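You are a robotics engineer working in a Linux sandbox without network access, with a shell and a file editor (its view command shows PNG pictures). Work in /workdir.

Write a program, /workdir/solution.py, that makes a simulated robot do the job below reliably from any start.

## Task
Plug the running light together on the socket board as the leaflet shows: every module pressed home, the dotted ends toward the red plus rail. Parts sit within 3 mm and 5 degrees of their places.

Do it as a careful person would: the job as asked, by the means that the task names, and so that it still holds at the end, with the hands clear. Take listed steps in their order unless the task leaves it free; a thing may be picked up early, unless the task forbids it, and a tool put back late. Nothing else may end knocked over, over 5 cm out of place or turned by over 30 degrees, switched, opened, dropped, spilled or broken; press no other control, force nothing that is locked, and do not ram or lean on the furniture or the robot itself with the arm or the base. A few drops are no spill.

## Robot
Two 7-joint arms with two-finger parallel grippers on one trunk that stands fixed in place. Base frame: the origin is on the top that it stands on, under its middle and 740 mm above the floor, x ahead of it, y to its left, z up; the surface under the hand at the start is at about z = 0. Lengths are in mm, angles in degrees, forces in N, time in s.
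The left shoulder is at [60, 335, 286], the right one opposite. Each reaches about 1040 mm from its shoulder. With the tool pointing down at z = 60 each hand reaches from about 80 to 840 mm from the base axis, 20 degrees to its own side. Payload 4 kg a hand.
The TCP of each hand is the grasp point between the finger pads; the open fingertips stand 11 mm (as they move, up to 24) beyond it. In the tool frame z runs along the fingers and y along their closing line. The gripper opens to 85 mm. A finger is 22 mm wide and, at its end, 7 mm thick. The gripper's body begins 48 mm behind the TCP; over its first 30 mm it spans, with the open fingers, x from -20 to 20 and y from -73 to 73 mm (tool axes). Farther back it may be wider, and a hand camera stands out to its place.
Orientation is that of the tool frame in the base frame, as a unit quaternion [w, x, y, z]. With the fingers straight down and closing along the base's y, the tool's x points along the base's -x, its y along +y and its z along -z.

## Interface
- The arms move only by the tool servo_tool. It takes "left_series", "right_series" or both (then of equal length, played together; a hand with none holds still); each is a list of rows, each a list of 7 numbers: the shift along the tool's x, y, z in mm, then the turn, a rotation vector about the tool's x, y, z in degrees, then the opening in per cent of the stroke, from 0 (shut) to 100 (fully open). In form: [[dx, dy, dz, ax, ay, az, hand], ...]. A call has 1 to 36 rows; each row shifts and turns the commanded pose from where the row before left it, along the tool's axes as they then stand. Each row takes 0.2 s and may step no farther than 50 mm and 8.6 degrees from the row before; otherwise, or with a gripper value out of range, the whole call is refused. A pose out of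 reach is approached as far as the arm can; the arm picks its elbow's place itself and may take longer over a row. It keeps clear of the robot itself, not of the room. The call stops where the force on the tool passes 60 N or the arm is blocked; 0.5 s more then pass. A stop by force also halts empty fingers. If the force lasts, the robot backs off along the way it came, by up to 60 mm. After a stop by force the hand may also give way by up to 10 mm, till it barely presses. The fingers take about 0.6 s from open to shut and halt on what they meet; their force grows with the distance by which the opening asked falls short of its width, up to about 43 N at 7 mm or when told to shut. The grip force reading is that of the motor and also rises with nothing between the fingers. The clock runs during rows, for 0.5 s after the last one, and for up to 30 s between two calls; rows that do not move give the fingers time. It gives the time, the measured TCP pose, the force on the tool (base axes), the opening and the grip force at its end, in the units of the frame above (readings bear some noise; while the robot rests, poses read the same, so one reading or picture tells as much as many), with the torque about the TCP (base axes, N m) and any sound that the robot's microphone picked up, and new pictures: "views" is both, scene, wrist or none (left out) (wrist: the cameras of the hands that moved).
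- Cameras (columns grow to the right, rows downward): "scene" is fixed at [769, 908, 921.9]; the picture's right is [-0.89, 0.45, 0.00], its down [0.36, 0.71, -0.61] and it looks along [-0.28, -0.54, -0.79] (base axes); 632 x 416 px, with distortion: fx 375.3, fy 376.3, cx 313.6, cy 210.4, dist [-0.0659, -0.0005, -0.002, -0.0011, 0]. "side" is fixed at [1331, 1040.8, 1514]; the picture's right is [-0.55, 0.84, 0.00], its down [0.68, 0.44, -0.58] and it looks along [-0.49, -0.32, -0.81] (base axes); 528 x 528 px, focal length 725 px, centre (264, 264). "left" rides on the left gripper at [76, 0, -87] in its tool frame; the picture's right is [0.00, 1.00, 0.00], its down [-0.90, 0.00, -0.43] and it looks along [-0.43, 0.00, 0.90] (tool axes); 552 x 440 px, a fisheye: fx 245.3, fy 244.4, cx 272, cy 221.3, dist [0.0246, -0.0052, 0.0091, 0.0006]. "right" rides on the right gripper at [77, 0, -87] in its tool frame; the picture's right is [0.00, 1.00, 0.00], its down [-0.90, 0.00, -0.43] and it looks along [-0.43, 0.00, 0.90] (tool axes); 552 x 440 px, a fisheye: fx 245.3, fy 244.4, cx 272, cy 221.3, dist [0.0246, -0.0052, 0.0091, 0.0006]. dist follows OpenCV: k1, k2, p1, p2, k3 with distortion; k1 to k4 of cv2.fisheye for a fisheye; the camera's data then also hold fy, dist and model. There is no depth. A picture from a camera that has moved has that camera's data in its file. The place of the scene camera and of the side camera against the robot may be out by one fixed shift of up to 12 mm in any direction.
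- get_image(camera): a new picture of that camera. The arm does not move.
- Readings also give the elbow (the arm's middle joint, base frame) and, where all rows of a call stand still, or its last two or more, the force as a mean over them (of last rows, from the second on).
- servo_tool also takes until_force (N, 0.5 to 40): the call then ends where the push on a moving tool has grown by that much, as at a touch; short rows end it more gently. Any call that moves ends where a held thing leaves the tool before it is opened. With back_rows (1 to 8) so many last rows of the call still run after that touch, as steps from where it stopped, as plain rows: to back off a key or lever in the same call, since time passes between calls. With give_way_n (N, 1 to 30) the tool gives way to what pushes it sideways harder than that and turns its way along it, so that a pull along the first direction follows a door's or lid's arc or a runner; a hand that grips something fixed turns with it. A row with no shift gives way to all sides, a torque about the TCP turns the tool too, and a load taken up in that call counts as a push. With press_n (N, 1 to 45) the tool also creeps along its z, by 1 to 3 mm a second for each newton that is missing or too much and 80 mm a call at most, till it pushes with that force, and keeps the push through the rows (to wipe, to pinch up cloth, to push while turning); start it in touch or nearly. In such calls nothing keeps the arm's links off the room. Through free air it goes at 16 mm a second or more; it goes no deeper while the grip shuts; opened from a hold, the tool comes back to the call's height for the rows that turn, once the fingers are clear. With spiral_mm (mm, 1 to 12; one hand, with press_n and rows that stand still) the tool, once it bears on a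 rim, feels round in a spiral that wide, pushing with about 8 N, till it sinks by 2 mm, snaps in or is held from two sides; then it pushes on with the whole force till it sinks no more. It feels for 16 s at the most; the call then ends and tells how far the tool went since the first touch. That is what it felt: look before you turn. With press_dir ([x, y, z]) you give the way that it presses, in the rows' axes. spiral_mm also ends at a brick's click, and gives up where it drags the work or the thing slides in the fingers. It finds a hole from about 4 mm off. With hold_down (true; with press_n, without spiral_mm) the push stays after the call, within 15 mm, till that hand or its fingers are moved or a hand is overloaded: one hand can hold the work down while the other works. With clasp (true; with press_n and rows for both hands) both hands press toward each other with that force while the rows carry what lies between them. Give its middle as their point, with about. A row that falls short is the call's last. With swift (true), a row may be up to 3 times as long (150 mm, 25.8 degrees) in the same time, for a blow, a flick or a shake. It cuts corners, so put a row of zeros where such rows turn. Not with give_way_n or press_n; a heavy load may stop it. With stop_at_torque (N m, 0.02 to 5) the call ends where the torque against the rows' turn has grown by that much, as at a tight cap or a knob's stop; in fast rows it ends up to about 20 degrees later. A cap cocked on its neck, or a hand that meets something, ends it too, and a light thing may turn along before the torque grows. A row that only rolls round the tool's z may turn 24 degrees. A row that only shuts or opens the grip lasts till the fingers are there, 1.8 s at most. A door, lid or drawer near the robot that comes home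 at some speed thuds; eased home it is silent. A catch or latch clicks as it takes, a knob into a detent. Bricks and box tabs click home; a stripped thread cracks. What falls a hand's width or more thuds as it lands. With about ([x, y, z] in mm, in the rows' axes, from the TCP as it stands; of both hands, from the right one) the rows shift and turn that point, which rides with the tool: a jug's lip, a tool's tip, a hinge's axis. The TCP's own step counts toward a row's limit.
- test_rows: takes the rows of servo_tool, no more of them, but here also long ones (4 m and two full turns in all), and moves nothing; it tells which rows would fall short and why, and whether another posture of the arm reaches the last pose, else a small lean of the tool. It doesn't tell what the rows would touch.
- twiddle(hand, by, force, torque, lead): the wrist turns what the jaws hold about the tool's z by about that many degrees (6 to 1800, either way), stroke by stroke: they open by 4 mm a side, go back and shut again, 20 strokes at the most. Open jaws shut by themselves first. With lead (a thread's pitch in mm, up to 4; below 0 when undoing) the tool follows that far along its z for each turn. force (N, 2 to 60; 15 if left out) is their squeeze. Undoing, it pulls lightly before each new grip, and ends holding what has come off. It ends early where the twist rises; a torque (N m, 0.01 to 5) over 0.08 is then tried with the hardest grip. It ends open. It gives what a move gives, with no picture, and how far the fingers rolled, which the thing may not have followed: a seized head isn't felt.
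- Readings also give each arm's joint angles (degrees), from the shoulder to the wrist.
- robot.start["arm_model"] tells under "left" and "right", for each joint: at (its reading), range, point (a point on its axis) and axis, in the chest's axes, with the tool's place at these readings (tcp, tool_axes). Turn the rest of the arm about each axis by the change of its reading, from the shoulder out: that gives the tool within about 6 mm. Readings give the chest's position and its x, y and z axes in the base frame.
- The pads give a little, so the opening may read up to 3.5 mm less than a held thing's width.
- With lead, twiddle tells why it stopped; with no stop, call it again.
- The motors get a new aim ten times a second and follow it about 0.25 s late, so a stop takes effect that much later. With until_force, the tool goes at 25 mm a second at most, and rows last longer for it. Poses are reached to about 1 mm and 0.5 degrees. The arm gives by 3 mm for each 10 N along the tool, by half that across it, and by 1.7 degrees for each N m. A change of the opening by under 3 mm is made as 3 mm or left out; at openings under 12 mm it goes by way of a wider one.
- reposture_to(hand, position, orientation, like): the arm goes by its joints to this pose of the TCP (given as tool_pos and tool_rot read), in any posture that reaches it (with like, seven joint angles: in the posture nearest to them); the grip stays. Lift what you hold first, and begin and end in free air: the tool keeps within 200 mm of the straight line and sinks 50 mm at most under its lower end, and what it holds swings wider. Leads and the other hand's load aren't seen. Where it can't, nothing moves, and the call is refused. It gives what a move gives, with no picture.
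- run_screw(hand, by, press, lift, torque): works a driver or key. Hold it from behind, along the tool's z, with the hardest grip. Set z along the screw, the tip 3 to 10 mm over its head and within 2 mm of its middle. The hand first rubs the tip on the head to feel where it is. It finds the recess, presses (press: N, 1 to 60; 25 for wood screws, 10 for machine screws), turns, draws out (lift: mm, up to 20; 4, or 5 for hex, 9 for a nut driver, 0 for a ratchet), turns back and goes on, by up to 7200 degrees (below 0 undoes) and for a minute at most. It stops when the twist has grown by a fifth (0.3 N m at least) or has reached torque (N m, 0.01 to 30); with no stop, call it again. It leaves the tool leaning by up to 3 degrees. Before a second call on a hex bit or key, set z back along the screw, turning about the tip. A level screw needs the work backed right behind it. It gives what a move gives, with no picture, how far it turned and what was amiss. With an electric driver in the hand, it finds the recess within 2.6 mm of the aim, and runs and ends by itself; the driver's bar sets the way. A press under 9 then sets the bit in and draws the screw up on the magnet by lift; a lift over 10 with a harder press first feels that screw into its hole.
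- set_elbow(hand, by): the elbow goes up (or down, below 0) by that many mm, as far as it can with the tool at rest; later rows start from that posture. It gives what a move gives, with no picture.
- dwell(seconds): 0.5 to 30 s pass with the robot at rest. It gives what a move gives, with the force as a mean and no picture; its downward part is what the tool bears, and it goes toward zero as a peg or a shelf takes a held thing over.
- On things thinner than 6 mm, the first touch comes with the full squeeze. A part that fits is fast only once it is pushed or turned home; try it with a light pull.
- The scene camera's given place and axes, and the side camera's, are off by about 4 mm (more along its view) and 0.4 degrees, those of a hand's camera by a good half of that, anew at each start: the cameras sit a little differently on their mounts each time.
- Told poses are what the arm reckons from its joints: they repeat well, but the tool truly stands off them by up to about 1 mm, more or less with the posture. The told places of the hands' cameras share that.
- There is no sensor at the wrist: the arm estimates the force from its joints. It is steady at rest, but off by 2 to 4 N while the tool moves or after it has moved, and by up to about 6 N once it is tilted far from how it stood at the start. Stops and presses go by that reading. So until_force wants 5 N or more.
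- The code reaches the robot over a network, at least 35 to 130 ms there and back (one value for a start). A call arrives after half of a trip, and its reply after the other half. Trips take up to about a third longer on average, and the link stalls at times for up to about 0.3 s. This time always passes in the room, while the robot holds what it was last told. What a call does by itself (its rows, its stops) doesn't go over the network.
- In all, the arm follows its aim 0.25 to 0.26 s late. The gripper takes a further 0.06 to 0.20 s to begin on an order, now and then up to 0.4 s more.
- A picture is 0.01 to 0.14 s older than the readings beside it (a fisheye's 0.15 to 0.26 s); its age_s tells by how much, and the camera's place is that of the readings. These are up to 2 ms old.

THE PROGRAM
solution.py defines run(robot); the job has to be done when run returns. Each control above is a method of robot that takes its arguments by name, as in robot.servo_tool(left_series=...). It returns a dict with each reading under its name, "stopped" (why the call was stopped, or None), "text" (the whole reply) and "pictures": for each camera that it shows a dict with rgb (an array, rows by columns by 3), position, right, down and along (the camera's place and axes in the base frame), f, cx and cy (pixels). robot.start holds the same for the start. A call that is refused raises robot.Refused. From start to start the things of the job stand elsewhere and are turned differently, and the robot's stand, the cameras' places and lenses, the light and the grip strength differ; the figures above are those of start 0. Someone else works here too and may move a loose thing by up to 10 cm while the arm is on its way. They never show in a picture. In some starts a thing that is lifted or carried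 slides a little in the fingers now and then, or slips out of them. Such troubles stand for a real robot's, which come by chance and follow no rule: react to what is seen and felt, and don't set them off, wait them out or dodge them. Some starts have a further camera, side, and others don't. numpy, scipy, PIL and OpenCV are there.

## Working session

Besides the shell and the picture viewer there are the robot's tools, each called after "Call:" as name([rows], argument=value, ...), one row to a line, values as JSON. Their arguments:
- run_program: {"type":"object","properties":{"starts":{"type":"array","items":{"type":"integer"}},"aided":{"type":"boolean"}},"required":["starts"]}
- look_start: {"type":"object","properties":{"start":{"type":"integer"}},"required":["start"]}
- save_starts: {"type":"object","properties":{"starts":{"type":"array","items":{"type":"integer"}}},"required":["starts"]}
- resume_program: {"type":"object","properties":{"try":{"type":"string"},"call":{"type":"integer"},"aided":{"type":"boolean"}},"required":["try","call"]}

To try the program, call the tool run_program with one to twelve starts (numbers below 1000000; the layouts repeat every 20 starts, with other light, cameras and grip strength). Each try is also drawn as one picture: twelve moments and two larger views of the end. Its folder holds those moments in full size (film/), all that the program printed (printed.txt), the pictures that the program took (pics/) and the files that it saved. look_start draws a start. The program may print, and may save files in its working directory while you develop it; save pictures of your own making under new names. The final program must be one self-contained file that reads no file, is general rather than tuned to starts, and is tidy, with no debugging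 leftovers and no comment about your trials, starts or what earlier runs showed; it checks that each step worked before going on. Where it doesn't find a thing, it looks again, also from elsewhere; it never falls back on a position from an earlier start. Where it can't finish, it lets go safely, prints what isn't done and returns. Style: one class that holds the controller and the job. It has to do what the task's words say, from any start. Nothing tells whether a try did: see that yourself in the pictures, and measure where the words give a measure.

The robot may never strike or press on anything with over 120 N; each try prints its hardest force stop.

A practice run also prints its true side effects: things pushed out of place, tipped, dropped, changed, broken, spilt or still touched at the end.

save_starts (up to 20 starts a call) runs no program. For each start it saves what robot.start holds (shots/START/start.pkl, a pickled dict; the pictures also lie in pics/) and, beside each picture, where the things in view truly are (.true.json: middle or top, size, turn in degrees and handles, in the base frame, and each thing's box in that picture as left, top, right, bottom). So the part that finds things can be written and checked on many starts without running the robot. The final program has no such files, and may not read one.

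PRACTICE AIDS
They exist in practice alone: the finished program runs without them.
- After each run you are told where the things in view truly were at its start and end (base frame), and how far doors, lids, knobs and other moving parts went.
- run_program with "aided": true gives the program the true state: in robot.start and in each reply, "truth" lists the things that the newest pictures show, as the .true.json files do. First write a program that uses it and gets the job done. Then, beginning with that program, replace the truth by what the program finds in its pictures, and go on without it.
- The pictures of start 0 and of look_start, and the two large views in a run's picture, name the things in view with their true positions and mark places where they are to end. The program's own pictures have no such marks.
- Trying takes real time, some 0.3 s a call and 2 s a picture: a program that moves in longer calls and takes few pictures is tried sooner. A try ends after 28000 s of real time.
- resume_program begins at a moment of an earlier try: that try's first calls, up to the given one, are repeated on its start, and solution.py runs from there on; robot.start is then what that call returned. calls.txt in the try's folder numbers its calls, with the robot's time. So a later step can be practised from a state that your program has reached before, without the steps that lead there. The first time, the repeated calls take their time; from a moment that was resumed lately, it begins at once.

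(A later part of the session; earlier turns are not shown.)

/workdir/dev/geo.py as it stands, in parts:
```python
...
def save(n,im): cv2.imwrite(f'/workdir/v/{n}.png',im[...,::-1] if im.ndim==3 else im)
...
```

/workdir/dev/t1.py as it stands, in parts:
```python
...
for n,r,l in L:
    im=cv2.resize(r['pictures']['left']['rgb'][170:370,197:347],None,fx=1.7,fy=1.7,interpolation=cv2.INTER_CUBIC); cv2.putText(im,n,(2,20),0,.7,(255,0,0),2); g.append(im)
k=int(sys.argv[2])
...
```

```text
truly, at the end (base frame, mm): fuse module middle [696.0, 471.0, 32.0], turned -135.0 degrees; orange resistor module middle [600.0, 375.0, 32.0], turned -135.0 degrees; brown resistor module middle [569.0, 344.0, 32.0], turned -135.0 degrees; capacitor module middle [697.0, 524.0, 20.0], turned -135.0 degrees; red lamp module middle [594.0, 445.0, 37.0], turned -135.0 degrees; link module middle [460.0, 388.0, 32.0], turned -135.0 degrees; transistor module middle [429.0, 356.0, 32.0], turned -135.0 degrees; orange resistor module middle [664.0, 439.0, 32.0], turned -135.0 degrees; brown resistor module middle [505.0, 280.0, 32.0], turned -135.0 degrees; capacitor module middle [715.0, 674.0, 28.0], turned 42.0 degrees; yellow lamp module middle [530.0, 382.0, 37.0], turned -135.0 degrees; link module middle [588.0, 515.0, 32.0], turned -135.0 degrees; transistor module middle [492.0, 420.0, 32.0], turned -135.0 degrees; orange resistor module middle [537.0, 312.0, 32.0], turned -135.0 degrees; brown resistor module middle [632.0, 407.0, 32.0], turned -135.0 degrees; capacitor module middle [626.0, 477.0, 32.0], turned -135.0 degrees
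 None {'stops so far': 1}
over16 t 290.7 [ 45.54 -53.53  80.2 ] F [-0.6, 0.1, 2.0] o 18.9 43.5 None {'stops so far': 1}
feel t 292.5 [ 45.19 -53.88  62.  ] F [-1.7, 0.2, 7.9] o 18.9 43.7 None {'stops so far': 1}
press t 294.3 [ 44.98 -53.67  55.9 ] F [-0.3, -1.1, 2.5] o 18.9 43.8 stopped in row 6 (left hand): the force on the tool changed by as much as was asked; the commanded pose now lies on the row's line, as far along as the tool got {'heard': 'snap', 'stops so far': 1, 'stopped in row 6 (left hand)': "the force on the tool changed by as much as was asked; the commanded pose now lies on the row's line, as far along as the tool got"}
open t 295.5 [ 44.98 -53.67  55.9 ] F [0.1, -1.0, 1.8] o 32.9 0.2 None {'stops so far': 1}
above17 t 299.1 [292.14  24.1   94.7 ] F [0.2, -0.3, 1.1] o 32.9 0.0 None {'stops so far': 1}
go t 300.6 [292.5   25.59  52.2 ] F [0.1, 0.9, 1.3] o 32.9 0.0 None {'stops so far': 1}
grip17 t 302.0 [292.42  25.66  52.2 ] F [1.0, 0.9, 2.1] o 18.9 43.3 None {'stops so far': 1}
over17 t 305.4 [134.   -53.69  79.7 ] F [-0.3, -1.7, 2.4] o 18.9 44.2 None {'stops so far': 1}
feel t 307.0 [134.92 -53.9   62.4 ] F [-1.1, -0.5, 7.9] o 18.9 44.0 None {'stops so far': 1}
press t 308.7 [134.85 -54.26  56.3 ] F [0.4, -0.5, 3.6] o 18.9 43.6 stopped in row 5 (left hand): the force on the tool changed by as much as was asked; the commanded pose now lies on the row's line, as far along as the tool got {'heard': 'snap', 'stops so far': 1, 'stopped in row 5 (left hand)': "the force on the tool changed by as much as was asked; the commanded pose now lies on the row's line, as far along as the tool got"}
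open t 310.2 [134.85 -54.26  56.2 ] F [0.3, -0.3, 2.4] o 32.9 0.1 None {'stops so far': 1}
above18 t 315.3 [-202.65   75.67   94.4 ] F [-0.2, -1.7, 1.7] o 32.9 0.0 None {'stops so far': 1}
go t 316.7 [-202.08   76.66   52.2 ] F [-1.8, -0.6, 1.4] o 32.9 0.1 None {'stops so far': 1}
grip18 t 318.1 [-202.01   76.74   52.  ] F [-1.9, -0.4, 1.3] o 19.2 44.1 None {'stops so far': 1}
over18 t 321.8 [-134.75   53.79   80.4 ] F [1.3, 0.1, 1.4] o 19.2 44.0 None {'stops so far': 1}
feel t 323.7 [-135.25   54.     62.1 ] F [-0.4, 0.2, 5.0] o 19.2 44.0 None {'stops so far': 1}
press t 325.5 [-135.04   54.36   55.3 ] F [-5.6, -2.4, 23.5] o 19.2 44.0 None {'heard': 'snap', 'stops so far': 1}
open t 327.1 [-134.97   54.14   54.8 ] F [0.6, -1.0, 1.0] o 32.9 0.1 None {'stops so far': 1}
end t 330.5 [  0.54  10.94 134.3 ] F [1.7, 0.5, 1.7] o 32.9 0.1 None {'stops so far': 1}

start 11: the program ran to its end; ended at 322 s after 162 calls; force stops 0; side effects: none; picture: runs/005_start11/film.png
truly, at the start (base frame, mm): fuse module middle [759.0, 502.0, 28.0], turned -135.0 degrees; orange resistor module middle [406.0, 221.0, 28.0], turned -135.0 degrees; brown resistor module middle [687.0, 575.0, 28.0], turned -135.0 degrees; capacitor module middle [755.0, 570.0, 28.0], turned -135.0 degrees; red lamp module middle [683.0, 642.0, 33.0], turned 45.0 degrees; link module middle [338.0, 225.0, 28.0], turned -135.0 degrees; transistor module middle [374.0, 189.0, 28.0], turned -135.0 degrees; orange resistor module middle [401.0, 289.0, 28.0], turned -135.0 degrees; brown resistor module middle [333.0, 293.0, 28.0], turned -135.0 degrees; capacitor module middle [715.0, 674.0, 28.0], turned 45.0 degrees; yellow lamp module middle [719.0, 606.0, 33.0], turned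 -135.0 degrees; link module middle [437.0, 253.0, 28.0], turned -135.0 degrees; transistor module middle [365.0, 325.0, 28.0], turned -135.0 degrees; orange resistor module middle [302.0, 261.0, 28.0], turned -135.0 degrees; brown resistor module middle [723.0, 538.0, 28.0], turned -135.0 degrees; capacitor module middle [651.0, 611.0, 28.0], turned -135.0 degrees
truly, at the end (base frame, mm): fuse module middle [696.0, 471.0, 32.0], turned -135.0 degrees; orange resistor module middle [600.0, 375.0, 32.0], turned -135.0 degrees; brown resistor module middle [569.0, 344.0, 32.0], turned -135.0 degrees; capacitor module middle [467.0, 513.0, 18.0], turned -153.0 degrees; red lamp module middle [594.0, 445.0, 37.0], turned -135.0 degrees; link module middle [460.0, 388.0, 32.0], turned -135.0 degrees; transistor module middle [429.0, 356.0, 32.0], turned -135.0 degrees; orange resistor module middle [664.0, 439.0, 32.0], turned -135.0 degrees; brown resistor module middle [505.0, 280.0, 32.0], turned -135.0 degrees; capacitor module middle [715.0, 675.0, 28.0], turned 45.0 degrees; yellow lamp module middle [530.0, 382.0, 37.0], turned -135.0 degrees; link module middle [588.0, 515.0, 32.0], turned -135.0 degrees; transistor module middle [492.0, 420.0, 32.0], turned -135.0 degrees; orange resistor module middle [537.0, 312.0, 32.0], turned -135.0 degrees; brown resistor module middle [632.0, 407.0, 32.0], turned -135.0 degrees; capacitor module middle [626.0, 477.0, 33.0], turned -135.0 degrees
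6.1 ] F [0.2, 0.4, 0.1] o 0.0 33.8 None {}
LOST 15
open t 270.1 [-248.57   -7.08   66.2 ] F [0.4, 0.1, 0.3] o 32.0 0.1 None {}
above16 t 277.2 [201.12 -78.05  97.9 ] F [-0.4, 1.5, 1.0] o 32.0 0.0 None {}
go t 278.8 [201.62 -76.99  51.9 ] F [-1.2, 0.3, 2.4] o 32.0 0.1 None {}
grip16 t 280.1 [201.76 -76.85  52.  ] F [-1.2, 0.3, 2.6] o 18.7 42.0 None {}
over16 t 283.5 [ 45.54 -53.1   79.6 ] F [0.2, 0.8, 0.8] o 18.7 41.4 None {}
feel t 285.0 [ 44.84 -54.37  62.1 ] F [-0.9, 0.4, 5.4] o 18.7 41.8 None {}
press t 286.8 [ 45.12 -53.95  55.9 ] F [-0.1, -0.1, 1.1] o 18.7 42.2 stopped in row 6 (left hand): the force on the tool changed by as much as was asked; the commanded pose now lies on the row's line, as far along as the tool got {'heard': 'snap', 'stopped in row 6 (left hand)': "the force on the tool changed by as much as was asked; the commanded pose now lies on the row's line, as far along as the tool got"}
open t 287.9 [ 45.12 -53.95  55.8 ] F [0.2, 0.4, 0.4] o 32.8 0.0 None {}
above17 t 291.5 [292.    25.66  95.  ] F [0.4, 0.4, -1.8] o 32.8 0.1 None {}
go t 292.9 [292.07  25.73  51.9 ] F [-0.2, -0.7, -0.1] o 32.8 0.0 None {}
grip17 t 294.2 [292.07  25.73  52.  ] F [-0.3, -0.8, 0.2] o 18.7 41.7 None {}
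over17 t 297.8 [134.78 -54.33  80.1 ] F [0.2, -0.2, 0.6] o 18.7 41.8 None {}
feel t 299.5 [134.78 -54.19  61.7 ] F [-0.7, 0.4, 6.1] o 18.7 42.0 None {}
press t 301.2 [135.06 -53.76  56.  ] F [0.2, -0.1, 0.6] o 18.7 41.7 stopped in row 6 (left hand): the force on the tool changed by as much as was asked; the commanded pose now lies on the row's line, as far along as the tool got {'heard': 'snap', 'stopped in row 6 (left hand)': "the force on the tool changed by as much as was asked; the commanded pose now lies on the row's line, as far along as the tool got"}
open t 302.5 [135.06 -53.76  55.9 ] F [0.6, 0.1, -0.4] o 32.8 0.1 None {}
above18 t 307.6 [-202.29   75.6    92.9 ] F [-0.7, 0.8, -1.3] o 32.8 0.0 None {}
go t 309.0 [-202.15   76.74   51.9 ] F [0.4, -1.3, 0.0] o 32.8 0.0 None {}
grip18 t 310.1 [-202.22   76.66   52.  ] F [0.4, -1.2, 0.2] o 18.7 41.9 None {}
over18 t 313.5 [-134.75   53.79   80.4 ] F [-0.8, 1.0, -0.5] o 18.7 41.9 None {}
feel t 315.3 [-134.68   54.28   62.2 ] F [-3.0, 1.5, 3.1] o 18.7 41.7 None {}
press t 317.0 [-135.11   54.28   56.  ] F [-9.6, -0.6, 22.4] o 18.7 41.1 None {'heard': 'snap'}
open t 318.6 [-135.11   54.28   54.6 ] F [-0.7, 1.5, -0.8] o 32.8 0.0 None {}
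end t 321.6 [  0.19  10.44 134.4 ] F [1.8, 0.9, 0.4] o 32.8 0.1 None {}

start 13: the program ran to its end; ended at 326 s after 160 calls; force stops 0; side effects: none; picture: runs/005_start13/film.png
truly, at the start (base frame, mm): fuse module middle [759.0, 502.0, 28.0], turned -135.0 degrees; orange resistor module middle [406.0, 221.0, 28.0], turned -135.0 degrees; brown resistor module middle [687.0, 575.0, 28.0], turned -135.0 degrees; capacitor module middle [755.0, 570.0, 28.0], turned -135.0 degrees; red lamp module middle [683.0, 642.0, 33.0], turned 45.0 degrees; link module middle [338.0, 225.0, 28.0], turned -135.0 degrees; transistor module middle [374.0, 189.0, 28.0], turned -135.0 degrees; orange resistor module middle [401.0, 289.0, 28.0], turned -135.0 degrees; brown resistor module middle [333.0, 293.0, 28.0], turned -135.0 degrees; capacitor module middle [715.0, 674.0, 28.0], turned 45.0 degrees; yellow lamp module middle [719.0, 606.0, 33.0], turned -135.0 degrees; link module middle [437.0, 253.0, 28.0], turned -135.0 degrees; transistor module middle [365.0, 325.0, 28.0], turned -135.0 degrees; orange resistor module middle [302.0, 261.0, 28.0], turned -135.0 degrees; brown resistor module middle [723.0, 538.0, 28.0], turned -135.0 degrees; capacitor module middle [651.0, 611.0, 28.0], turned -135.0 degrees
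truly, at the end (base frame, mm): fuse module middle [696.0, 471.0, 32.0], turned -135.0 degrees; orange resistor module middle [601.0, 375.0, 32.0], turned -135.0 degrees; brown resistor module middle [569.0, 344.0, 32.0], turned -135.0 degrees; capacitor module middle [721.0, 540.0, 30.0], turned 46.0 degrees; red lamp module middle [594.0, 445.0, 37.0], turned -135.0 degrees; link module middle [460.0, 388.0, 32.0], turned -135.0 degrees; transistor module middle [429.0, 356.0, 32.0], turned -135.0 degrees; orange resistor module middle [664.0, 439.0, 32.0], turned -135.0 degrees; brown resistor module middle [505.0, 280.0, 32.0], turned -135.0 degrees; capacitor module middle [714.0, 675.0, 28.0], turned 41.0 degrees; yellow lamp module middle [530.0, 382.0, 37.0], turned -135.0 degrees; link module middle [588.0, 515.0, 32.0], turned -135.0 degrees; transistor module middle [492.0, 420.0, 32.0], turned -135.0 degrees; orange resistor module middle [537.0, 312.0, 32.0], turned -135.0 degrees; brown resistor module middle [632.0, 407.0, 32.0], turned -135.0 degrees; capacitor module middle [626.0, 478.0, 32.0], turned -135.0 degrees
.1, 0.6, 0.2] o 0.0 19.5 None {}
LOST 15
open t 272.9 [-248.28   -6.66   66.6 ] F [-1.0, 0.6, 0.3] o 31.9 0.1 None {}
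above16 t 280.1 [201.26 -77.2   97.1 ] F [-0.3, -1.6, 1.0] o 31.9 0.0 None {}
go t 281.6 [201.83 -76.35  52.1 ] F [0.5, -0.3, 0.7] o 31.9 0.0 None {}
grip16 t 282.8 [201.83 -76.35  52.  ] F [0.5, -0.3, 0.6] o 18.8 24.1 None {}
over16 t 286.2 [ 45.12 -53.67  80.3 ] F [0.2, -1.7, 0.6] o 18.8 24.3 None {}
feel t 287.9 [ 44.91 -54.16  62.1 ] F [-0.3, -1.4, 6.4] o 18.8 24.0 None {}
press t 289.7 [ 45.05 -53.88  55.1 ] F [0.8, -0.7, -0.4] o 18.8 23.7 stopped in row 6 (left hand): the force on the tool changed by as much as was asked; the commanded pose now lies on the row's line, as far along as the tool got {'heard': 'snap', 'stopped in row 6 (left hand)': "the force on the tool changed by as much as was asked; the commanded pose now lies on the row's line, as far along as the tool got"}
open t 291.1 [ 45.12 -53.81  55.1 ] F [0.7, -0.4, 0.8] o 31.9 0.0 None {}
above17 t 294.6 [291.86  25.09  95.2 ] F [-0.2, -1.5, 0.9] o 31.9 0.0 None {}
go t 295.9 [292.28  25.52  51.3 ] F [-0.5, 0.0, 1.9] o 31.9 0.0 None {}
grip17 t 297.7 [292.35  25.59  51.4 ] F [-0.5, 0.0, 2.0] o 19.1 23.8 None {}
over17 t 301.3 [134.71 -53.69  80.1 ] F [-0.5, -0.6, 1.4] o 19.1 24.1 None {}
feel t 303.1 [135.21 -53.62  62.  ] F [-1.3, -2.7, 5.4] o 19.1 23.5 None {}
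press t 304.8 [134.92 -53.9   54.5 ] F [1.1, -1.3, -0.3] o 18.8 24.0 stopped in row 6 (left hand): the force on the tool changed by as much as was asked; the commanded pose now lies on the row's line, as far along as the tool got {'heard': 'snap', 'stopped in row 6 (left hand)': "the force on the tool changed by as much as was asked; the commanded pose now lies on the row's line, as far along as the tool got"}
open t 306.0 [134.92 -53.9   54.5 ] F [0.5, -1.1, 0.5] o 31.9 0.0 None {}
above18 t 311.0 [-202.15   75.32   93.8 ] F [0.4, -0.8, 1.0] o 31.9 0.0 None {}
go t 312.4 [-201.45   77.87   51.5 ] F [-1.2, 0.2, 0.1] o 31.9 0.0 None {}
grip18 t 313.7 [-201.66   76.95   52.6 ] F [-0.3, -0.9, -0.3] o 18.8 24.0 None {}
over18 t 317.4 [-135.18   54.07   80.  ] F [-0.1, -0.8, 1.2] o 18.8 24.2 None {}
feel t 319.1 [-135.18   54.07   62.5 ] F [-2.2, -0.9, 6.4] o 18.8 24.1 None {}
press t 320.9 [-135.04   54.21   55.8 ] F [-9.5, -3.2, 25.1] o 18.8 24.1 None {'heard': 'snap'}
open t 322.7 [-134.89   54.21   55.3 ] F [-0.2, -0.5, 1.2] o 31.9 0.1 None {}
end t 325.8 [  0.61  10.02 134.3 ] F [-0.1, -0.2, 0.2] o 31.9 0.1 None {}
```

```bash
cd /workdir; grep -E "LOST|MISSED|stopped" runs/*/printed.txt | grep -v "^runs/00[234]" | grep -v "press t" | cut -c1-330
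```

```text
runs/005_start1/printed.txt:feel t 51.0 [-0.33 54.92 68.5 ] F [-2.1, 1.0, 0.6] o 19.2 26.6 stopped in row 5 (left hand): the force on the tool changed by as much as was asked; the commanded pose now lies on the row's line, as far along as the tool got {'stopped in row 5 (left hand)': "the force on the tool changed by as much as 
runs/005_start1/printed.txt:MISSED 1
runs/005_start1/printed.txt:feel t 82.4 [-44.67  53.84  62.5 ] F [-1.2, 1.0, 1.1] o 19.2 26.7 stopped in row 6 (left hand): the force on the tool changed by as much as was asked; the commanded pose now lies on the row's line, as far along as the tool got {'stopped in row 6 (left hand)': "the force on the tool changed by as much 
runs/005_start1/printed.txt:feel t 96.3 [44.78 54.24 69.8 ] F [-2.6, 0.3, 0.5] o 18.7 26.8 stopped in row 6 (left hand): the force on the tool changed by as much as was asked; the commanded pose now lies on the row's line, as far along as the tool got {'stopped in row 6 (left hand)': "the force on the tool changed by as much as 
runs/005_start1/printed.txt:MISSED 4
runs/005_start1/printed.txt:feel t 147.1 [-109.98   12.93   58.9 ] F [0.5, 0.8, 0.1] o 0.0 21.2 stopped in row 25 (left hand): the force on the tool changed by as much as was asked; the commanded pose now lies on the row's line, as far along as the tool got {'stopped in row 25 (left hand)': "the force on the tool changed by as m
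runs/005_start1/printed.txt:over8 t 161.2 [-282.83  -73.92   73.1 ] F [0.3, 0.0, 0.8] o 0.0 21.5 stopped in row 2 (left hand): the held thing left the tool; the commanded pose is now the measured one {'stopped in row 2 (left hand)': 'the held thing left the tool; the commanded pose is now the measured one'}
runs/005_start1/printed.txt:LOST 8
runs/005_start1/printed.txt:LOST 9
runs/005_start1/printed.txt:feel t 210.6 [-44.85   0.45  70.7 ] F [-1.5, 1.4, 1.3] o 18.7 26.8 stopped in row 6 (left hand): the force on the tool changed by as much as was asked; the commanded pose now lies on the row's line, as far along as the tool got {'stopped in row 6 (left hand)': "the force on the tool changed by as much
runs/005_start1/printed.txt:MISSED 11
runs/005_start1/printed.txt:feel t 243.1 [  0.15 -53.97  69.9 ] F [-1.6, 0.4, 2.0] o 18.7 27.0 stopped in row 5 (left hand): the force on the tool changed by as much as was asked; the commanded pose now lies on the row's line, as far along as the tool got {'stopped in row 5 (left hand)': "the force on the tool changed by as much
runs/005_start1/printed.txt:MISSED 13
runs/005_start1/printed.txt:LOST 15
runs/005_start10/printed.txt:feel t 113.7 [135.22  54.21  64.7 ] F [1.1, -1.8, 2.6] o 18.9 44.0 stopped in row 6 (left hand): the force on the tool changed by as much as was asked; the commanded pose now lies on the row's line, as far along as the tool got {'stopped in row 6 (left hand)': "the force on the tool changed by as muc
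runs/005_start10/printed.txt:feel t 150.5 [-164.5    15.24   52.2 ] F [2.2, 1.3, 1.2] o 18.9 43.9 stopped in row 21 (left hand): the force on the tool changed by as much as was asked; the commanded pose now lies on the row's line, as far along as the tool got {'stops so far': 1, 'stopped in row 21 (left hand)': "the force on the
runs/005_start10/printed.txt:over8 t 164.4 [-284.45  -73.43   74.7 ] F [0.4, -0.1, 3.9] o 0.0 35.2 stopped in row 2 (left hand): the held thing left the tool; the commanded pose is now the measured one {'stops so far': 1, 'stopped in row 2 (left hand)': 'the held thing left the tool; the commanded pose is now the measured one'}
runs/005_start10/printed.txt:LOST 8
runs/005_start10/printed.txt:LOST 9
runs/005_start10/printed.txt:LOST 15
runs/005_start11/printed.txt:feel t 145.5 [-116.98    9.89   72.7 ] F [4.0, 3.6, -1.6] o 18.7 41.8 stopped in row 6 (left hand): the force on the tool changed by as much as was asked; the commanded pose now lies on the row's line, as far along as the tool got {'stopped in row 6 (left hand)': "the force on the tool changed by as 
runs/005_start11/printed.txt:MISSED 7
runs/005_start11/printed.txt:LOST 8
runs/005_start11/printed.txt:LOST 9
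runs/005_start11/printed.txt:LOST 15
runs/005_start13/printed.txt:feel t 146.2 [-110.05   14.84   63.2 ] F [3.4, 1.6, 0.3] o 0.0 18.5 stopped in row 19 (left hand): the force on the tool changed by as much as was asked; the commanded pose now lies on the row's line, as far along as the tool got {'stopped in row 19 (left hand)': "the force on the tool changed by as 
runs/005_start13/printed.txt:over8 t 161.7 [-283.82  -73.92   74.  ] F [0.2, -0.6, 1.1] o 0.0 19.5 stopped in row 2 (left hand): the held thing left the tool; the commanded pose is now the measured one {'stopped in row 2 (left hand)': 'the held thing left the tool; the commanded pose is now the measured one'}
runs/005_start13/printed.txt:LOST 8
runs/005_start13/printed.txt:LOST 9
runs/005_start13/printed.txt:feel t 188.4 [45.3   0.14 66.  ] F [-0.9, -0.9, 2.3] o 18.8 24.1 stopped in row 5 (left hand): the force on the tool changed by as much as was asked; the commanded pose now lies on the row's line, as far along as the tool got {'stopped in row 5 (left hand)': "the force on the tool changed by as much 
runs/005_start13/printed.txt:LOST 15
runs/005_start2/printed.txt:feel t 150.8 [-109.77   15.27   68.4 ] F [2.1, 2.7, 0.5] o 0.0 24.7 stopped in row 13 (left hand): the force on the tool changed by as much as was asked; the commanded pose now lies on the row's line, as far along as the tool got {'stopped in row 13 (left hand)': "the force on the tool changed by as m
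runs/005_start2/printed.txt:MISSED 7
runs/005_start2/printed.txt:over8 t 168.1 [-283.74  -77.81   73.8 ] F [-1.5, 1.1, 2.4] o 0.0 24.0 stopped in row 1 (left hand): the held thing left the tool; the commanded pose is now the measured one {'stopped in row 1 (left hand)': 'the held thing left the tool; the commanded pose is now the measured one'}
runs/005_start2/printed.txt:LOST 8
runs/005_start2/printed.txt:LOST 9
runs/005_start2/printed.txt:feel t 197.7 [44.88  0.43 65.5 ] F [0.4, 0.4, 2.1] o 18.7 31.0 stopped in row 5 (left hand): the force on the tool changed by as much as was asked; the commanded pose now lies on the row's line, as far along as the tool got {'stopped in row 5 (left hand)': "the force on the tool changed by as much as 
runs/005_start2/printed.txt:LOST 15
runs/005_start3/printed.txt:feel t 147.7 [-110.05   13.85   63.8 ] F [1.2, 3.5, -1.4] o 0.0 26.4 stopped in row 25 (left hand): the force on the tool changed by as much as was asked; the commanded pose now lies on the row's line, as far along as the tool got {'stopped in row 25 (left hand)': "the force on the tool changed by as 
runs/005_start3/printed.txt:over8 t 162.0 [-283.39  -74.63   73.8 ] F [-1.4, -1.3, 3.2] o 0.0 26.3 stopped in row 1 (left hand): the held thing left the tool; the commanded pose is now the measured one {'stopped in row 1 (left hand)': 'the held thing left the tool; the commanded pose is now the measured one'}
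runs/005_start3/printed.txt:LOST 8
runs/005_start3/printed.txt:LOST 9
runs/005_start3/printed.txt:LOST 15
runs/005_start4/printed.txt:feel t 51.1 [ 0.23 54.07 72.5 ] F [-1.5, 0.0, -1.0] o 18.7 28.8 stopped in row 5 (left hand): the force on the tool changed by as much as was asked; the commanded pose now lies on the row's line, as far along as the tool got {'stopped in row 5 (left hand)': "the force on the tool changed by as much as
runs/005_start4/printed.txt:MISSED 1
runs/005_start4/printed.txt:feel t 97.2 [44.99 54.31 69.9 ] F [-1.1, -0.2, 0.0] o 19.0 29.1 stopped in row 5 (left hand): the force on the tool changed by as much as was asked; the commanded pose now lies on the row's line, as far along as the tool got {'stopped in row 5 (left hand)': "the force on the tool changed by as much as
runs/005_start4/printed.txt:MISSED 4
runs/005_start4/printed.txt:feel t 129.6 [-90.46   0.07  69.8 ] F [-0.7, -0.6, 0.9] o 19.0 28.7 stopped in row 5 (left hand): the force on the tool changed by as much as was asked; the commanded pose now lies on the row's line, as far along as the tool got {'stopped in row 5 (left hand)': "the force on the tool changed by as muc
runs/005_start4/printed.txt:MISSED 6
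runs/005_start4/printed.txt:over8 t 168.2 [-283.25  -74.35   73.9 ] F [-0.2, 0.0, 0.5] o 0.0 22.8 stopped in row 2 (left hand): the held thing left the tool; the commanded pose is now the measured one {'stopped in row 2 (left hand)': 'the held thing left the tool; the commanded pose is now the measured one'}
runs/005_start4/printed.txt:LOST 8
runs/005_start4/printed.txt:LOST 9
runs/005_start4/printed.txt:feel t 194.7 [44.81 -0.21 70.9 ] F [-0.9, -0.5, 0.5] o 18.7 28.4 stopped in row 6 (left hand): the force on the tool changed by as much as was asked; the commanded pose now lies on the row's line, as far along as the tool got {'stopped in row 6 (left hand)': "the force on the tool changed by as much a
runs/005_start4/printed.txt:MISSED 10
runs/005_start4/printed.txt:LOST 15
runs/005_start4/printed.txt:feel t 312.4 [135.28 -53.55  65.3 ] F [-0.5, -0.3, -1.1] o 18.7 29.4 stopped in row 6 (left hand): the force on the tool changed by as much as was asked; the commanded pose now lies on the row's line, as far along as the tool got {'stopped in row 6 (left hand)': "the force on the tool changed by as mu
runs/005_start5/printed.txt:feel t 145.9 [-163.65   14.95   53.5 ] F [0.4, 3.1, -1.3] o 18.9 44.5 stopped in row 21 (left hand): the force on the tool changed by as much as was asked; the commanded pose now lies on the row's line, as far along as the tool got {'stops so far': 1, 'stopped in row 21 (left hand)': "the force on the
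runs/005_start5/printed.txt:LOST 8
runs/005_start5/printed.txt:LOST 9
runs/005_start5/printed.txt:feel t 208.2 [-45.63  -0.89  68.9 ] F [-1.3, 1.0, -0.5] o 18.9 45.1 stopped in row 6 (left hand): the force on the tool changed by as much as was asked; the commanded pose now lies on the row's line, as far along as the tool got {'stops so far': 1, 'stopped in row 6 (left hand)': "the force on the too
runs/005_start5/printed.txt:MISSED 11
runs/005_start5/printed.txt:LOST 15
runs/005_start5/printed.txt:feel t 317.0 [-135.6    53.65   70.2 ] F [-1.3, -0.3, 0.0] o 18.9 44.8 stopped in row 5 (left hand): the force on the tool changed by as much as was asked; the commanded pose now lies on the row's line, as far along as the tool got {'stops so far': 1, 'stopped in row 5 (left hand)': "the force on the 
runs/005_start5/printed.txt:MISSED 18
runs/005_start6/printed.txt:feel t 51.9 [-0.26 53.44 68.5 ] F [-0.3, -2.9, 1.6] o 18.9 39.0 stopped in row 6 (left hand): the force on the tool changed by as much as was asked; the commanded pose now lies on the row's line, as far along as the tool got {'stopped in row 6 (left hand)': "the force on the tool changed by as much as
runs/005_start6/printed.txt:MISSED 1
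runs/005_start6/printed.txt:feel t 127.3 [-90.67   0.43  69.  ] F [-1.5, -1.7, 0.2] o 19.1 37.9 stopped in row 6 (left hand): the force on the tool changed by as much as was asked; the commanded pose now lies on the row's line, as far along as the tool got {'stopped in row 6 (left hand)': "the force on the tool changed by as muc
runs/005_start6/printed.txt:MISSED 6
runs/005_start6/printed.txt:feel t 150.3 [-101.29   12.58   67.6 ] F [-1.2, -2.5, 2.5] o 18.9 38.7 stopped in row 3 (left hand): the force on the tool changed by as much as was asked; the commanded pose now lies on the row's line, as far along as the tool got {'stopped in row 3 (left hand)': "the force on the tool changed by as 
runs/005_start6/printed.txt:MISSED 7
runs/005_start6/printed.txt:over8 t 167.1 [-284.94  -77.46   74.9 ] F [-0.1, -2.3, 2.1] o 0.0 31.3 stopped in row 2 (left hand): the held thing left the tool; the commanded pose is now the measured one {'stopped in row 2 (left hand)': 'the held thing left the tool; the commanded pose is now the measured one'}
runs/005_start6/printed.txt:LOST 8
runs/005_start6/printed.txt:LOST 9
runs/005_start6/printed.txt:feel t 194.0 [45.59  0.29 68.3 ] F [-0.7, -1.1, 3.3] o 18.9 38.4 stopped in row 6 (left hand): the force on the tool changed by as much as was asked; the commanded pose now lies on the row's line, as far along as the tool got {'stopped in row 6 (left hand)': "the force on the tool changed by as much a
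runs/005_start6/printed.txt:MISSED 10
runs/005_start6/printed.txt:feel t 217.4 [-44.99  -0.82  68.7 ] F [-0.5, -1.2, 2.8] o 18.9 38.3 stopped in row 6 (left hand): the force on the tool changed by as much as was asked; the commanded pose now lies on the row's line, as far along as the tool got {'stopped in row 6 (left hand)': "the force on the tool changed by as muc
runs/005_start6/printed.txt:MISSED 11
runs/005_start6/printed.txt:feel t 250.6 [  0.36 -54.75  73.  ] F [-0.2, -0.7, 3.7] o 18.9 39.1 stopped in row 5 (left hand): the force on the tool changed by as much as was asked; the commanded pose now lies on the row's line, as far along as the tool got {'stopped in row 5 (left hand)': "the force on the tool changed by as muc
runs/005_start6/printed.txt:MISSED 13
runs/005_start6/printed.txt:feel t 268.6 [ 89.53 -54.35  72.8 ] F [0.0, -0.7, 3.6] o 18.9 39.5 stopped in row 5 (left hand): the force on the tool changed by as much as was asked; the commanded pose now lies on the row's line, as far along as the tool got {'stopped in row 5 (left hand)': "the force on the tool changed by as much
runs/005_start6/printed.txt:MISSED 14
runs/005_start6/printed.txt:LOST 15
runs/005_start6/printed.txt:feel t 301.4 [ 44.55 -54.23  70.2 ] F [-0.6, -2.0, 3.3] o 18.9 39.0 stopped in row 6 (left hand): the force on the tool changed by as much as was asked; the commanded pose now lies on the row's line, as far along as the tool got {'stopped in row 6 (left hand)': "the force on the tool changed by as muc
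runs/005_start6/printed.txt:MISSED 16
runs/005_start6/printed.txt:over17 t 314.8 [189.   -26.93 122.  ] F [0.9, -2.0, 1.7] o 0.0 31.0 stopped in row 9 (left hand): the held thing left the tool; the commanded pose is now the measured one {'stopped in row 9 (left hand)': 'the held thing left the tool; the commanded pose is now the measured one'}
runs/005_start6/printed.txt:LOST 17
runs/005_start7/printed.txt:feel t 36.2 [-90.49  54.52  69.9 ] F [1.2, -0.4, 0.7] o 18.7 28.7 stopped in row 6 (left hand): the force on the tool changed by as much as was asked; the commanded pose now lies on the row's line, as far along as the tool got {'stopped in row 6 (left hand)': "the force on the tool changed by as much 
runs/005_start7/printed.txt:MISSED 0
runs/005_start7/printed.txt:feel t 151.7 [-110.13   14.91   63.8 ] F [2.9, 2.1, -0.7] o 0.0 23.7 stopped in row 25 (left hand): the force on the tool changed by as much as was asked; the commanded pose now lies on the row's line, as far along as the tool got {'stopped in row 25 (left hand)': "the force on the tool changed by as 
runs/005_start7/printed.txt:over8 t 166.3 [-283.67  -73.64   74.  ] F [1.4, -1.4, -1.4] o 0.0 23.2 stopped in row 2 (left hand): the held thing left the tool; the commanded pose is now the measured one {'stopped in row 2 (left hand)': 'the held thing left the tool; the commanded pose is now the measured one'}
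runs/005_start7/printed.txt:LOST 8
runs/005_start7/printed.txt:LOST 9
runs/005_start7/printed.txt:LOST 15
runs/005_start8/printed.txt:feel t 147.0 [-111.4    14.35   57.  ] F [0.8, 1.2, 2.1] o 0.0 27.8 stopped in row 22 (left hand): the force on the tool changed by as much as was asked; the commanded pose now lies on the row's line, as far along as the tool got {'stops so far': 1, 'stopped in row 22 (left hand)': "the force on the t
runs/005_start8/printed.txt:over8 t 162.2 [-283.53  -73.92   73.3 ] F [-0.6, 0.0, 4.3] o 0.0 28.2 stopped in row 1 (left hand): the held thing left the tool; the commanded pose is now the measured one {'stops so far': 1, 'stopped in row 1 (left hand)': 'the held thing left the tool; the commanded pose is now the measured one'}
runs/005_start8/printed.txt:LOST 8
runs/005_start8/printed.txt:LOST 9
runs/005_start8/printed.txt:feel t 211.4 [-45.21  -0.47  69.9 ] F [-0.2, 1.8, 0.7] o 18.7 34.7 stopped in row 5 (left hand): the force on the tool changed by as much as was asked; the commanded pose now lies on the row's line, as far along as the tool got {'stops so far': 1, 'stopped in row 5 (left hand)': "the force on the tool
runs/005_start8/printed.txt:MISSED 11
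runs/005_start8/printed.txt:feel t 258.9 [ 89.6  -53.86  69.7 ] F [-0.5, 1.5, 1.2] o 18.7 34.4 stopped in row 5 (left hand): the force on the tool changed by as much as was asked; the commanded pose now lies on the row's line, as far along as the tool got {'stops so far': 1, 'stopped in row 5 (left hand)': "the force on the tool
runs/005_start8/printed.txt:MISSED 14
runs/005_start8/printed.txt:LOST 15
runs/005_start9/printed.txt:feel t 35.7 [-90.35  53.53  69.1 ] F [1.3, 0.9, 0.2] o 18.9 30.6 stopped in row 6 (left hand): the force on the tool changed by as much as was asked; the commanded pose now lies on the row's line, as far along as the tool got {'stopped in row 6 (left hand)': "the force on the tool changed by as much a
runs/005_start9/printed.txt:MISSED 0
runs/005_start9/printed.txt:feel t 146.7 [-110.34   14.13   64.  ] F [3.3, 0.7, -1.7] o 0.0 25.0 stopped in row 23 (left hand): the force on the tool changed by as much as was asked; the commanded pose now lies on the row's line, as far along as the tool got {'stopped in row 23 (left hand)': "the force on the tool changed by as 
runs/005_start9/printed.txt:over8 t 160.5 [-283.74  -73.99   74.2 ] F [2.0, -1.8, 2.0] o 0.0 24.8 stopped in row 2 (left hand): the held thing left the tool; the commanded pose is now the measured one {'stopped in row 2 (left hand)': 'the held thing left the tool; the commanded pose is now the measured one'}
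runs/005_start9/printed.txt:LOST 8
runs/005_start9/printed.txt:LOST 9
runs/005_start9/printed.txt:feel t 187.5 [44.46  0.71 68.9 ] F [1.6, -0.4, 3.9] o 18.9 31.0 stopped in row 5 (left hand): the force on the tool changed by as much as was asked; the commanded pose now lies on the row's line, as far along as the tool got {'stopped in row 5 (left hand)': "the force on the tool changed by as much as
runs/005_start9/printed.txt:MISSED 10
runs/005_start9/printed.txt:feel t 210.8 [-45.21  -0.33  69.7 ] F [2.3, 0.9, 1.5] o 19.2 30.2 stopped in row 5 (left hand): the force on the tool changed by as much as was asked; the commanded pose now lies on the row's line, as far along as the tool got {'stopped in row 5 (left hand)': "the force on the tool changed by as much 
runs/005_start9/printed.txt:MISSED 11
runs/005_start9/printed.txt:LOST 15
```

```bash
cd /workdir; grep -A14 -E "^above7" runs/005_start3/printed.txt | cut -c1-150; python3 - <<'EOF'
import pickle
L=pickle.load(open('runs/005_start3/log.pkl','rb'))
for n,r,l in L:
    if n in('above6','over6','above7','grip7','over7','above8','grip8','above9','grip9','above11','grip11','over11','above15'): print(n,l['left_tool_pos'],l['left_tool_rot'],l['left_joint angles'],[x for x in l['text'].split('\n') if not x.startswith(('left_','right_','chest','time'))])
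EOF
```

```text
above7 t 133.9 [-233.1    21.99  120.8 ] F [-1.5, -1.1, 0.5] o 32.7 0.0 None {}
go t 136.7 [-245.12   26.08   51.9 ] F [-1.2, 0.3, 1.6] o 32.7 0.1 None {}
grip7 t 137.9 [-245.54   25.24   52.3 ] F [1.2, 2.0, 0.6] o 19.2 32.8 None {}
over7 t 138.7 [-245.54   25.24   52.2 ] F [1.3, 2.3, 0.6] o 19.2 32.8 None {}
feel t 147.7 [-110.05   13.85   63.8 ] F [1.2, 3.5, -1.4] o 0.0 26.4 stopped in row 25 (left hand): the force on the tool changed by as much as was as
press t 149.5 [-111.82   14.2    49.6 ] F [0.9, 3.1, 8.9] o 0.0 26.7 None {}
open t 151.3 [-121.3    14.06   52.4 ] F [12.0, 10.9, -1.3] o 30.0 0.2 None {}
above8 t 156.1 [-268.97  -66.28  120.2 ] F [-0.7, 0.5, 0.2] o 32.1 0.1 None {}
go t 159.5 [-282.61  -73.28   73.2 ] F [-0.2, 0.7, 0.7] o 32.1 0.0 None {}
grip8 t 161.1 [-282.19  -74.56   73.7 ] F [-1.7, 1.2, 1.9] o 0.0 22.6 None {}
over8 t 162.0 [-283.39  -74.63   73.8 ] F [-1.4, -1.3, 3.2] o 0.0 26.3 stopped in row 1 (left hand): the held thing left the tool; the commanded pose 
LOST 8
open t 164.9 [-283.25  -74.63   73.7 ] F [-0.5, -0.3, 0.2] o 32.1 0.0 None {}
above9 t 169.7 [-280.07  -70.88  102.8 ] F [-0.3, 1.8, -0.8] o 32.1 0.0 None {}
go t 171.2 [-280.36  -62.53   92.6 ] F [-0.9, 1.3, 0.4] o 32.1 0.0 None {}
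above6 [651.0, 610.7, 95.3] [-0.002, 0.384, 0.924, -0.001] [-20.2, 58.4, 14.2, 51.1, -12.7, 71.9, -103.1] ["left joints allow a turn about the tool's z of: [310.0, -80.0]"]
over6 [626.3, 477.7, 80.1] [0.0, 0.383, 0.924, -0.001] [-7.9, 49.8, 13.4, 73.3, -12.1, 58.3, -111.9] ["left joints allow a turn about the tool's z of: [330.0, -90.0]"]
above7 [742.8, 562.6, 120.8] [0.0, 0.383, 0.924, 0.001] [-18.7, 77.8, 15.2, 1.4, -15.1, 100.7, -115.9] ['left hand out of reach, approached as far as the arm can: row 4 (row 4: joint 4 at its end (1 is at the shoulder); short by 15.0 mm and 0.0 degrees)', "left joints allow a turn about the tool's z of: [290.0, -60.0]"]
grip7 [753.9, 569.1, 52.3] [0.002, 0.384, 0.923, 0.004] [-18.6, 82.9, 27.9, 2.0, -27.6, 94.9, -115.4] ["left joints allow a turn about the tool's z of: [0.0, 0.0]"]
over7 [753.9, 569.1, 52.2] [0.002, 0.384, 0.923, 0.004] [-18.5, 82.9, 27.9, 2.0, -27.6, 94.8, -115.4] ['left hand out of reach, approached as far as the arm can: row 1 (row 1: joint 4 at its end (1 is at the shoulder); short by 10.0 mm and 1.0 degrees)', "left joints allow a turn about the tool's z of: [290.0, -60.0]"]
above8 [705.8, 650.4, 120.2] [0.0, 0.883, 0.469, 0.0] [-26.4, 78.0, 15.0, 1.1, -15.0, 100.9, -29.3] ['left hand out of reach, approached as far as the arm can: row 11 (row 11: joint 4 at its end (1 is at the shoulder); short by 8.0 mm and 3.0 degrees)', "left joints allow a turn about the tool's z of: [200.0, -140.0]"]
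grip8 [709.3, 665.6, 73.7] [-0.004, 0.992, -0.123, 0.002] [-26.8, 81.4, 37.9, 1.2, -37.6, 97.2, 41.7] ["left joints allow a turn about the tool's z of: [130.0, -220.0]"]
above9 [710.4, 661.5, 102.8] [-0.001, 0.79, 0.614, 0.01] [-25.5, 78.7, 62.9, 2.5, -62.3, 99.1, -47.9] ['left hand out of reach, approached as far as the arm can: row 2 (row 2: joint 4 at its end (1 is at the shoulder); short by 7.0 mm and 7.0 degrees)', "left joints allow a turn about the tool's z of: [220.0, -130.0]"]
grip9 [716.5, 655.9, 92.7] [-0.002, 0.725, 0.689, 0.012] [-24.9, 79.7, 67.5, 2.0, -66.6, 98.3, -60.3] ["left joints allow a turn about the tool's z of: [230.0, -120.0]"]
above11 [683.3, 642.2, 93.6] [-0.001, 0.923, -0.384, 0.0] [-13.4, 72.1, 60.9, 33.8, -56.1, 89.8, 87.7] ["left joints allow a turn about the tool's z of: [90.0, -260.0]"]
grip11 [683.2, 641.7, 52.9] [0.003, 0.925, -0.38, 0.0] [-13.0, 74.6, 59.2, 36.2, -56.3, 85.8, 88.3] ["left joints allow a turn about the tool's z of: [90.0, -260.0]"]
over11 [593.8, 444.9, 79.2] [0.0, 0.383, 0.924, 0.002] [24.2, 71.9, 85.2, 84.7, -71.5, 87.0, -75.7] ["left joints allow a turn about the tool's z of: [340.0, -100.0]"]
above15 [740.2, 572.3, 121.3] [0.001, 0.876, 0.482, 0.001] [-17.9, 77.3, 69.9, 2.9, -69.4, 101.5, -36.9] ['left hand out of reach, approached as far as the arm can: row 11 (row 11: joint 4 at its end (1 is at the shoulder); short by 23.0 mm and 5.0 degrees)', "left joints allow a turn about the tool's z of: [210.0, -140.0]"]
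```

```bash
cd /workdir/dev; cat > t3.py <<'EOF'
from geo import *
rows=[]
for s in (1,2,3,4,5,6,7,8,9,10,11,13):
    L=pickle.load(open(f'../runs/005_start{s}/log.pkl','rb'));D={n:r['pictures']['left']['rgb'] for n,r,l in L}
    o=[]
    for k in range(19):
        if k in(7,8,9,15): continue
        a,b=[D[f'{w}{k}'][230:315,256:288].astype(np.float32).mean(2) for w in('grip','over')]
        m=cv2.matchTemplate(D[f'over{k}'][200:345,256:288].astype(np.float32).mean(2),a[25:75],cv2.TM_CCOEFF_NORMED)[:,0]
        o.append(f'{k}:{m.argmax()-55}')
        if abs(m.argmax()-55)>1: rows.append((s,k,D[f'grip{k}'],D[f'over{k}']))
    print(s,' '.join(o))
g=[]
for s,k,a,b in rows[:14]:
    im=np.hstack([cv2.resize(x[195:345,237:307],None,fx=2,fy=2,interpolation=cv2.INTER_CUBIC) for x in(a,b)]);cv2.putText(im,f'{s}/{k}',(2,20),0,.7,(255,0,0),2);g.append(im)
while len(g)%7:g.append(g[0]*0)
save('a',np.vstack([np.hstack(g[j:j+7]) for j in range(0,len(g),7)]))
EOF
python3 t3.py
```

```text
1 0:0 1:0 2:0 3:0 4:0 5:0 6:0 10:0 11:25 12:0 13:0 14:0 16:0 17:0 18:0
2 0:0 1:0 2:0 3:0 4:0 5:0 6:0 10:-5 11:23 12:-3 13:0 14:0 16:0 17:0 18:0
3 0:0 1:0 2:0 3:0 4:0 5:0 6:0 10:0 11:16 12:0 13:0 14:0 16:0 17:0 18:0
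4 0:0 1:-6 2:0 3:0 4:0 5:0 6:0 10:-13 11:21 12:-3 13:0 14:0 16:0 17:-5 18:-5
5 0:0 1:0 2:0 3:0 4:0 5:0 6:0 10:0 11:22 12:0 13:0 14:0 16:0 17:0 18:0
6 0:0 1:-1 2:-1 3:0 4:0 5:0 6:0 10:0 11:22 12:0 13:-5 14:-4 16:0 17:6 18:0
7 0:0 1:0 2:0 3:0 4:0 5:-5 6:0 10:0 11:25 12:0 13:0 14:0 16:0 17:0 18:-5
8 0:0 1:0 2:0 3:0 4:0 5:0 6:0 10:0 11:23 12:0 13:0 14:0 16:0 17:0 18:0
9 0:0 1:0 2:0 3:-4 4:0 5:0 6:0 10:0 11:12 12:0 13:0 14:0 16:0 17:0 18:0
10 0:-1 1:-1 2:0 3:0 4:0 5:-5 6:0 10:-5 11:-46 12:0 13:0 14:0 16:0 17:0 18:0
11 0:0 1:0 2:0 3:0 4:0 5:0 6:0 10:0 11:24 12:0 13:0 14:0 16:0 17:0 18:0
13 0:-1 1:0 2:0 3:0 4:0 5:0 6:0 10:-7 11:23 12:0 13:0 14:0 16:0 17:0 18:0
```

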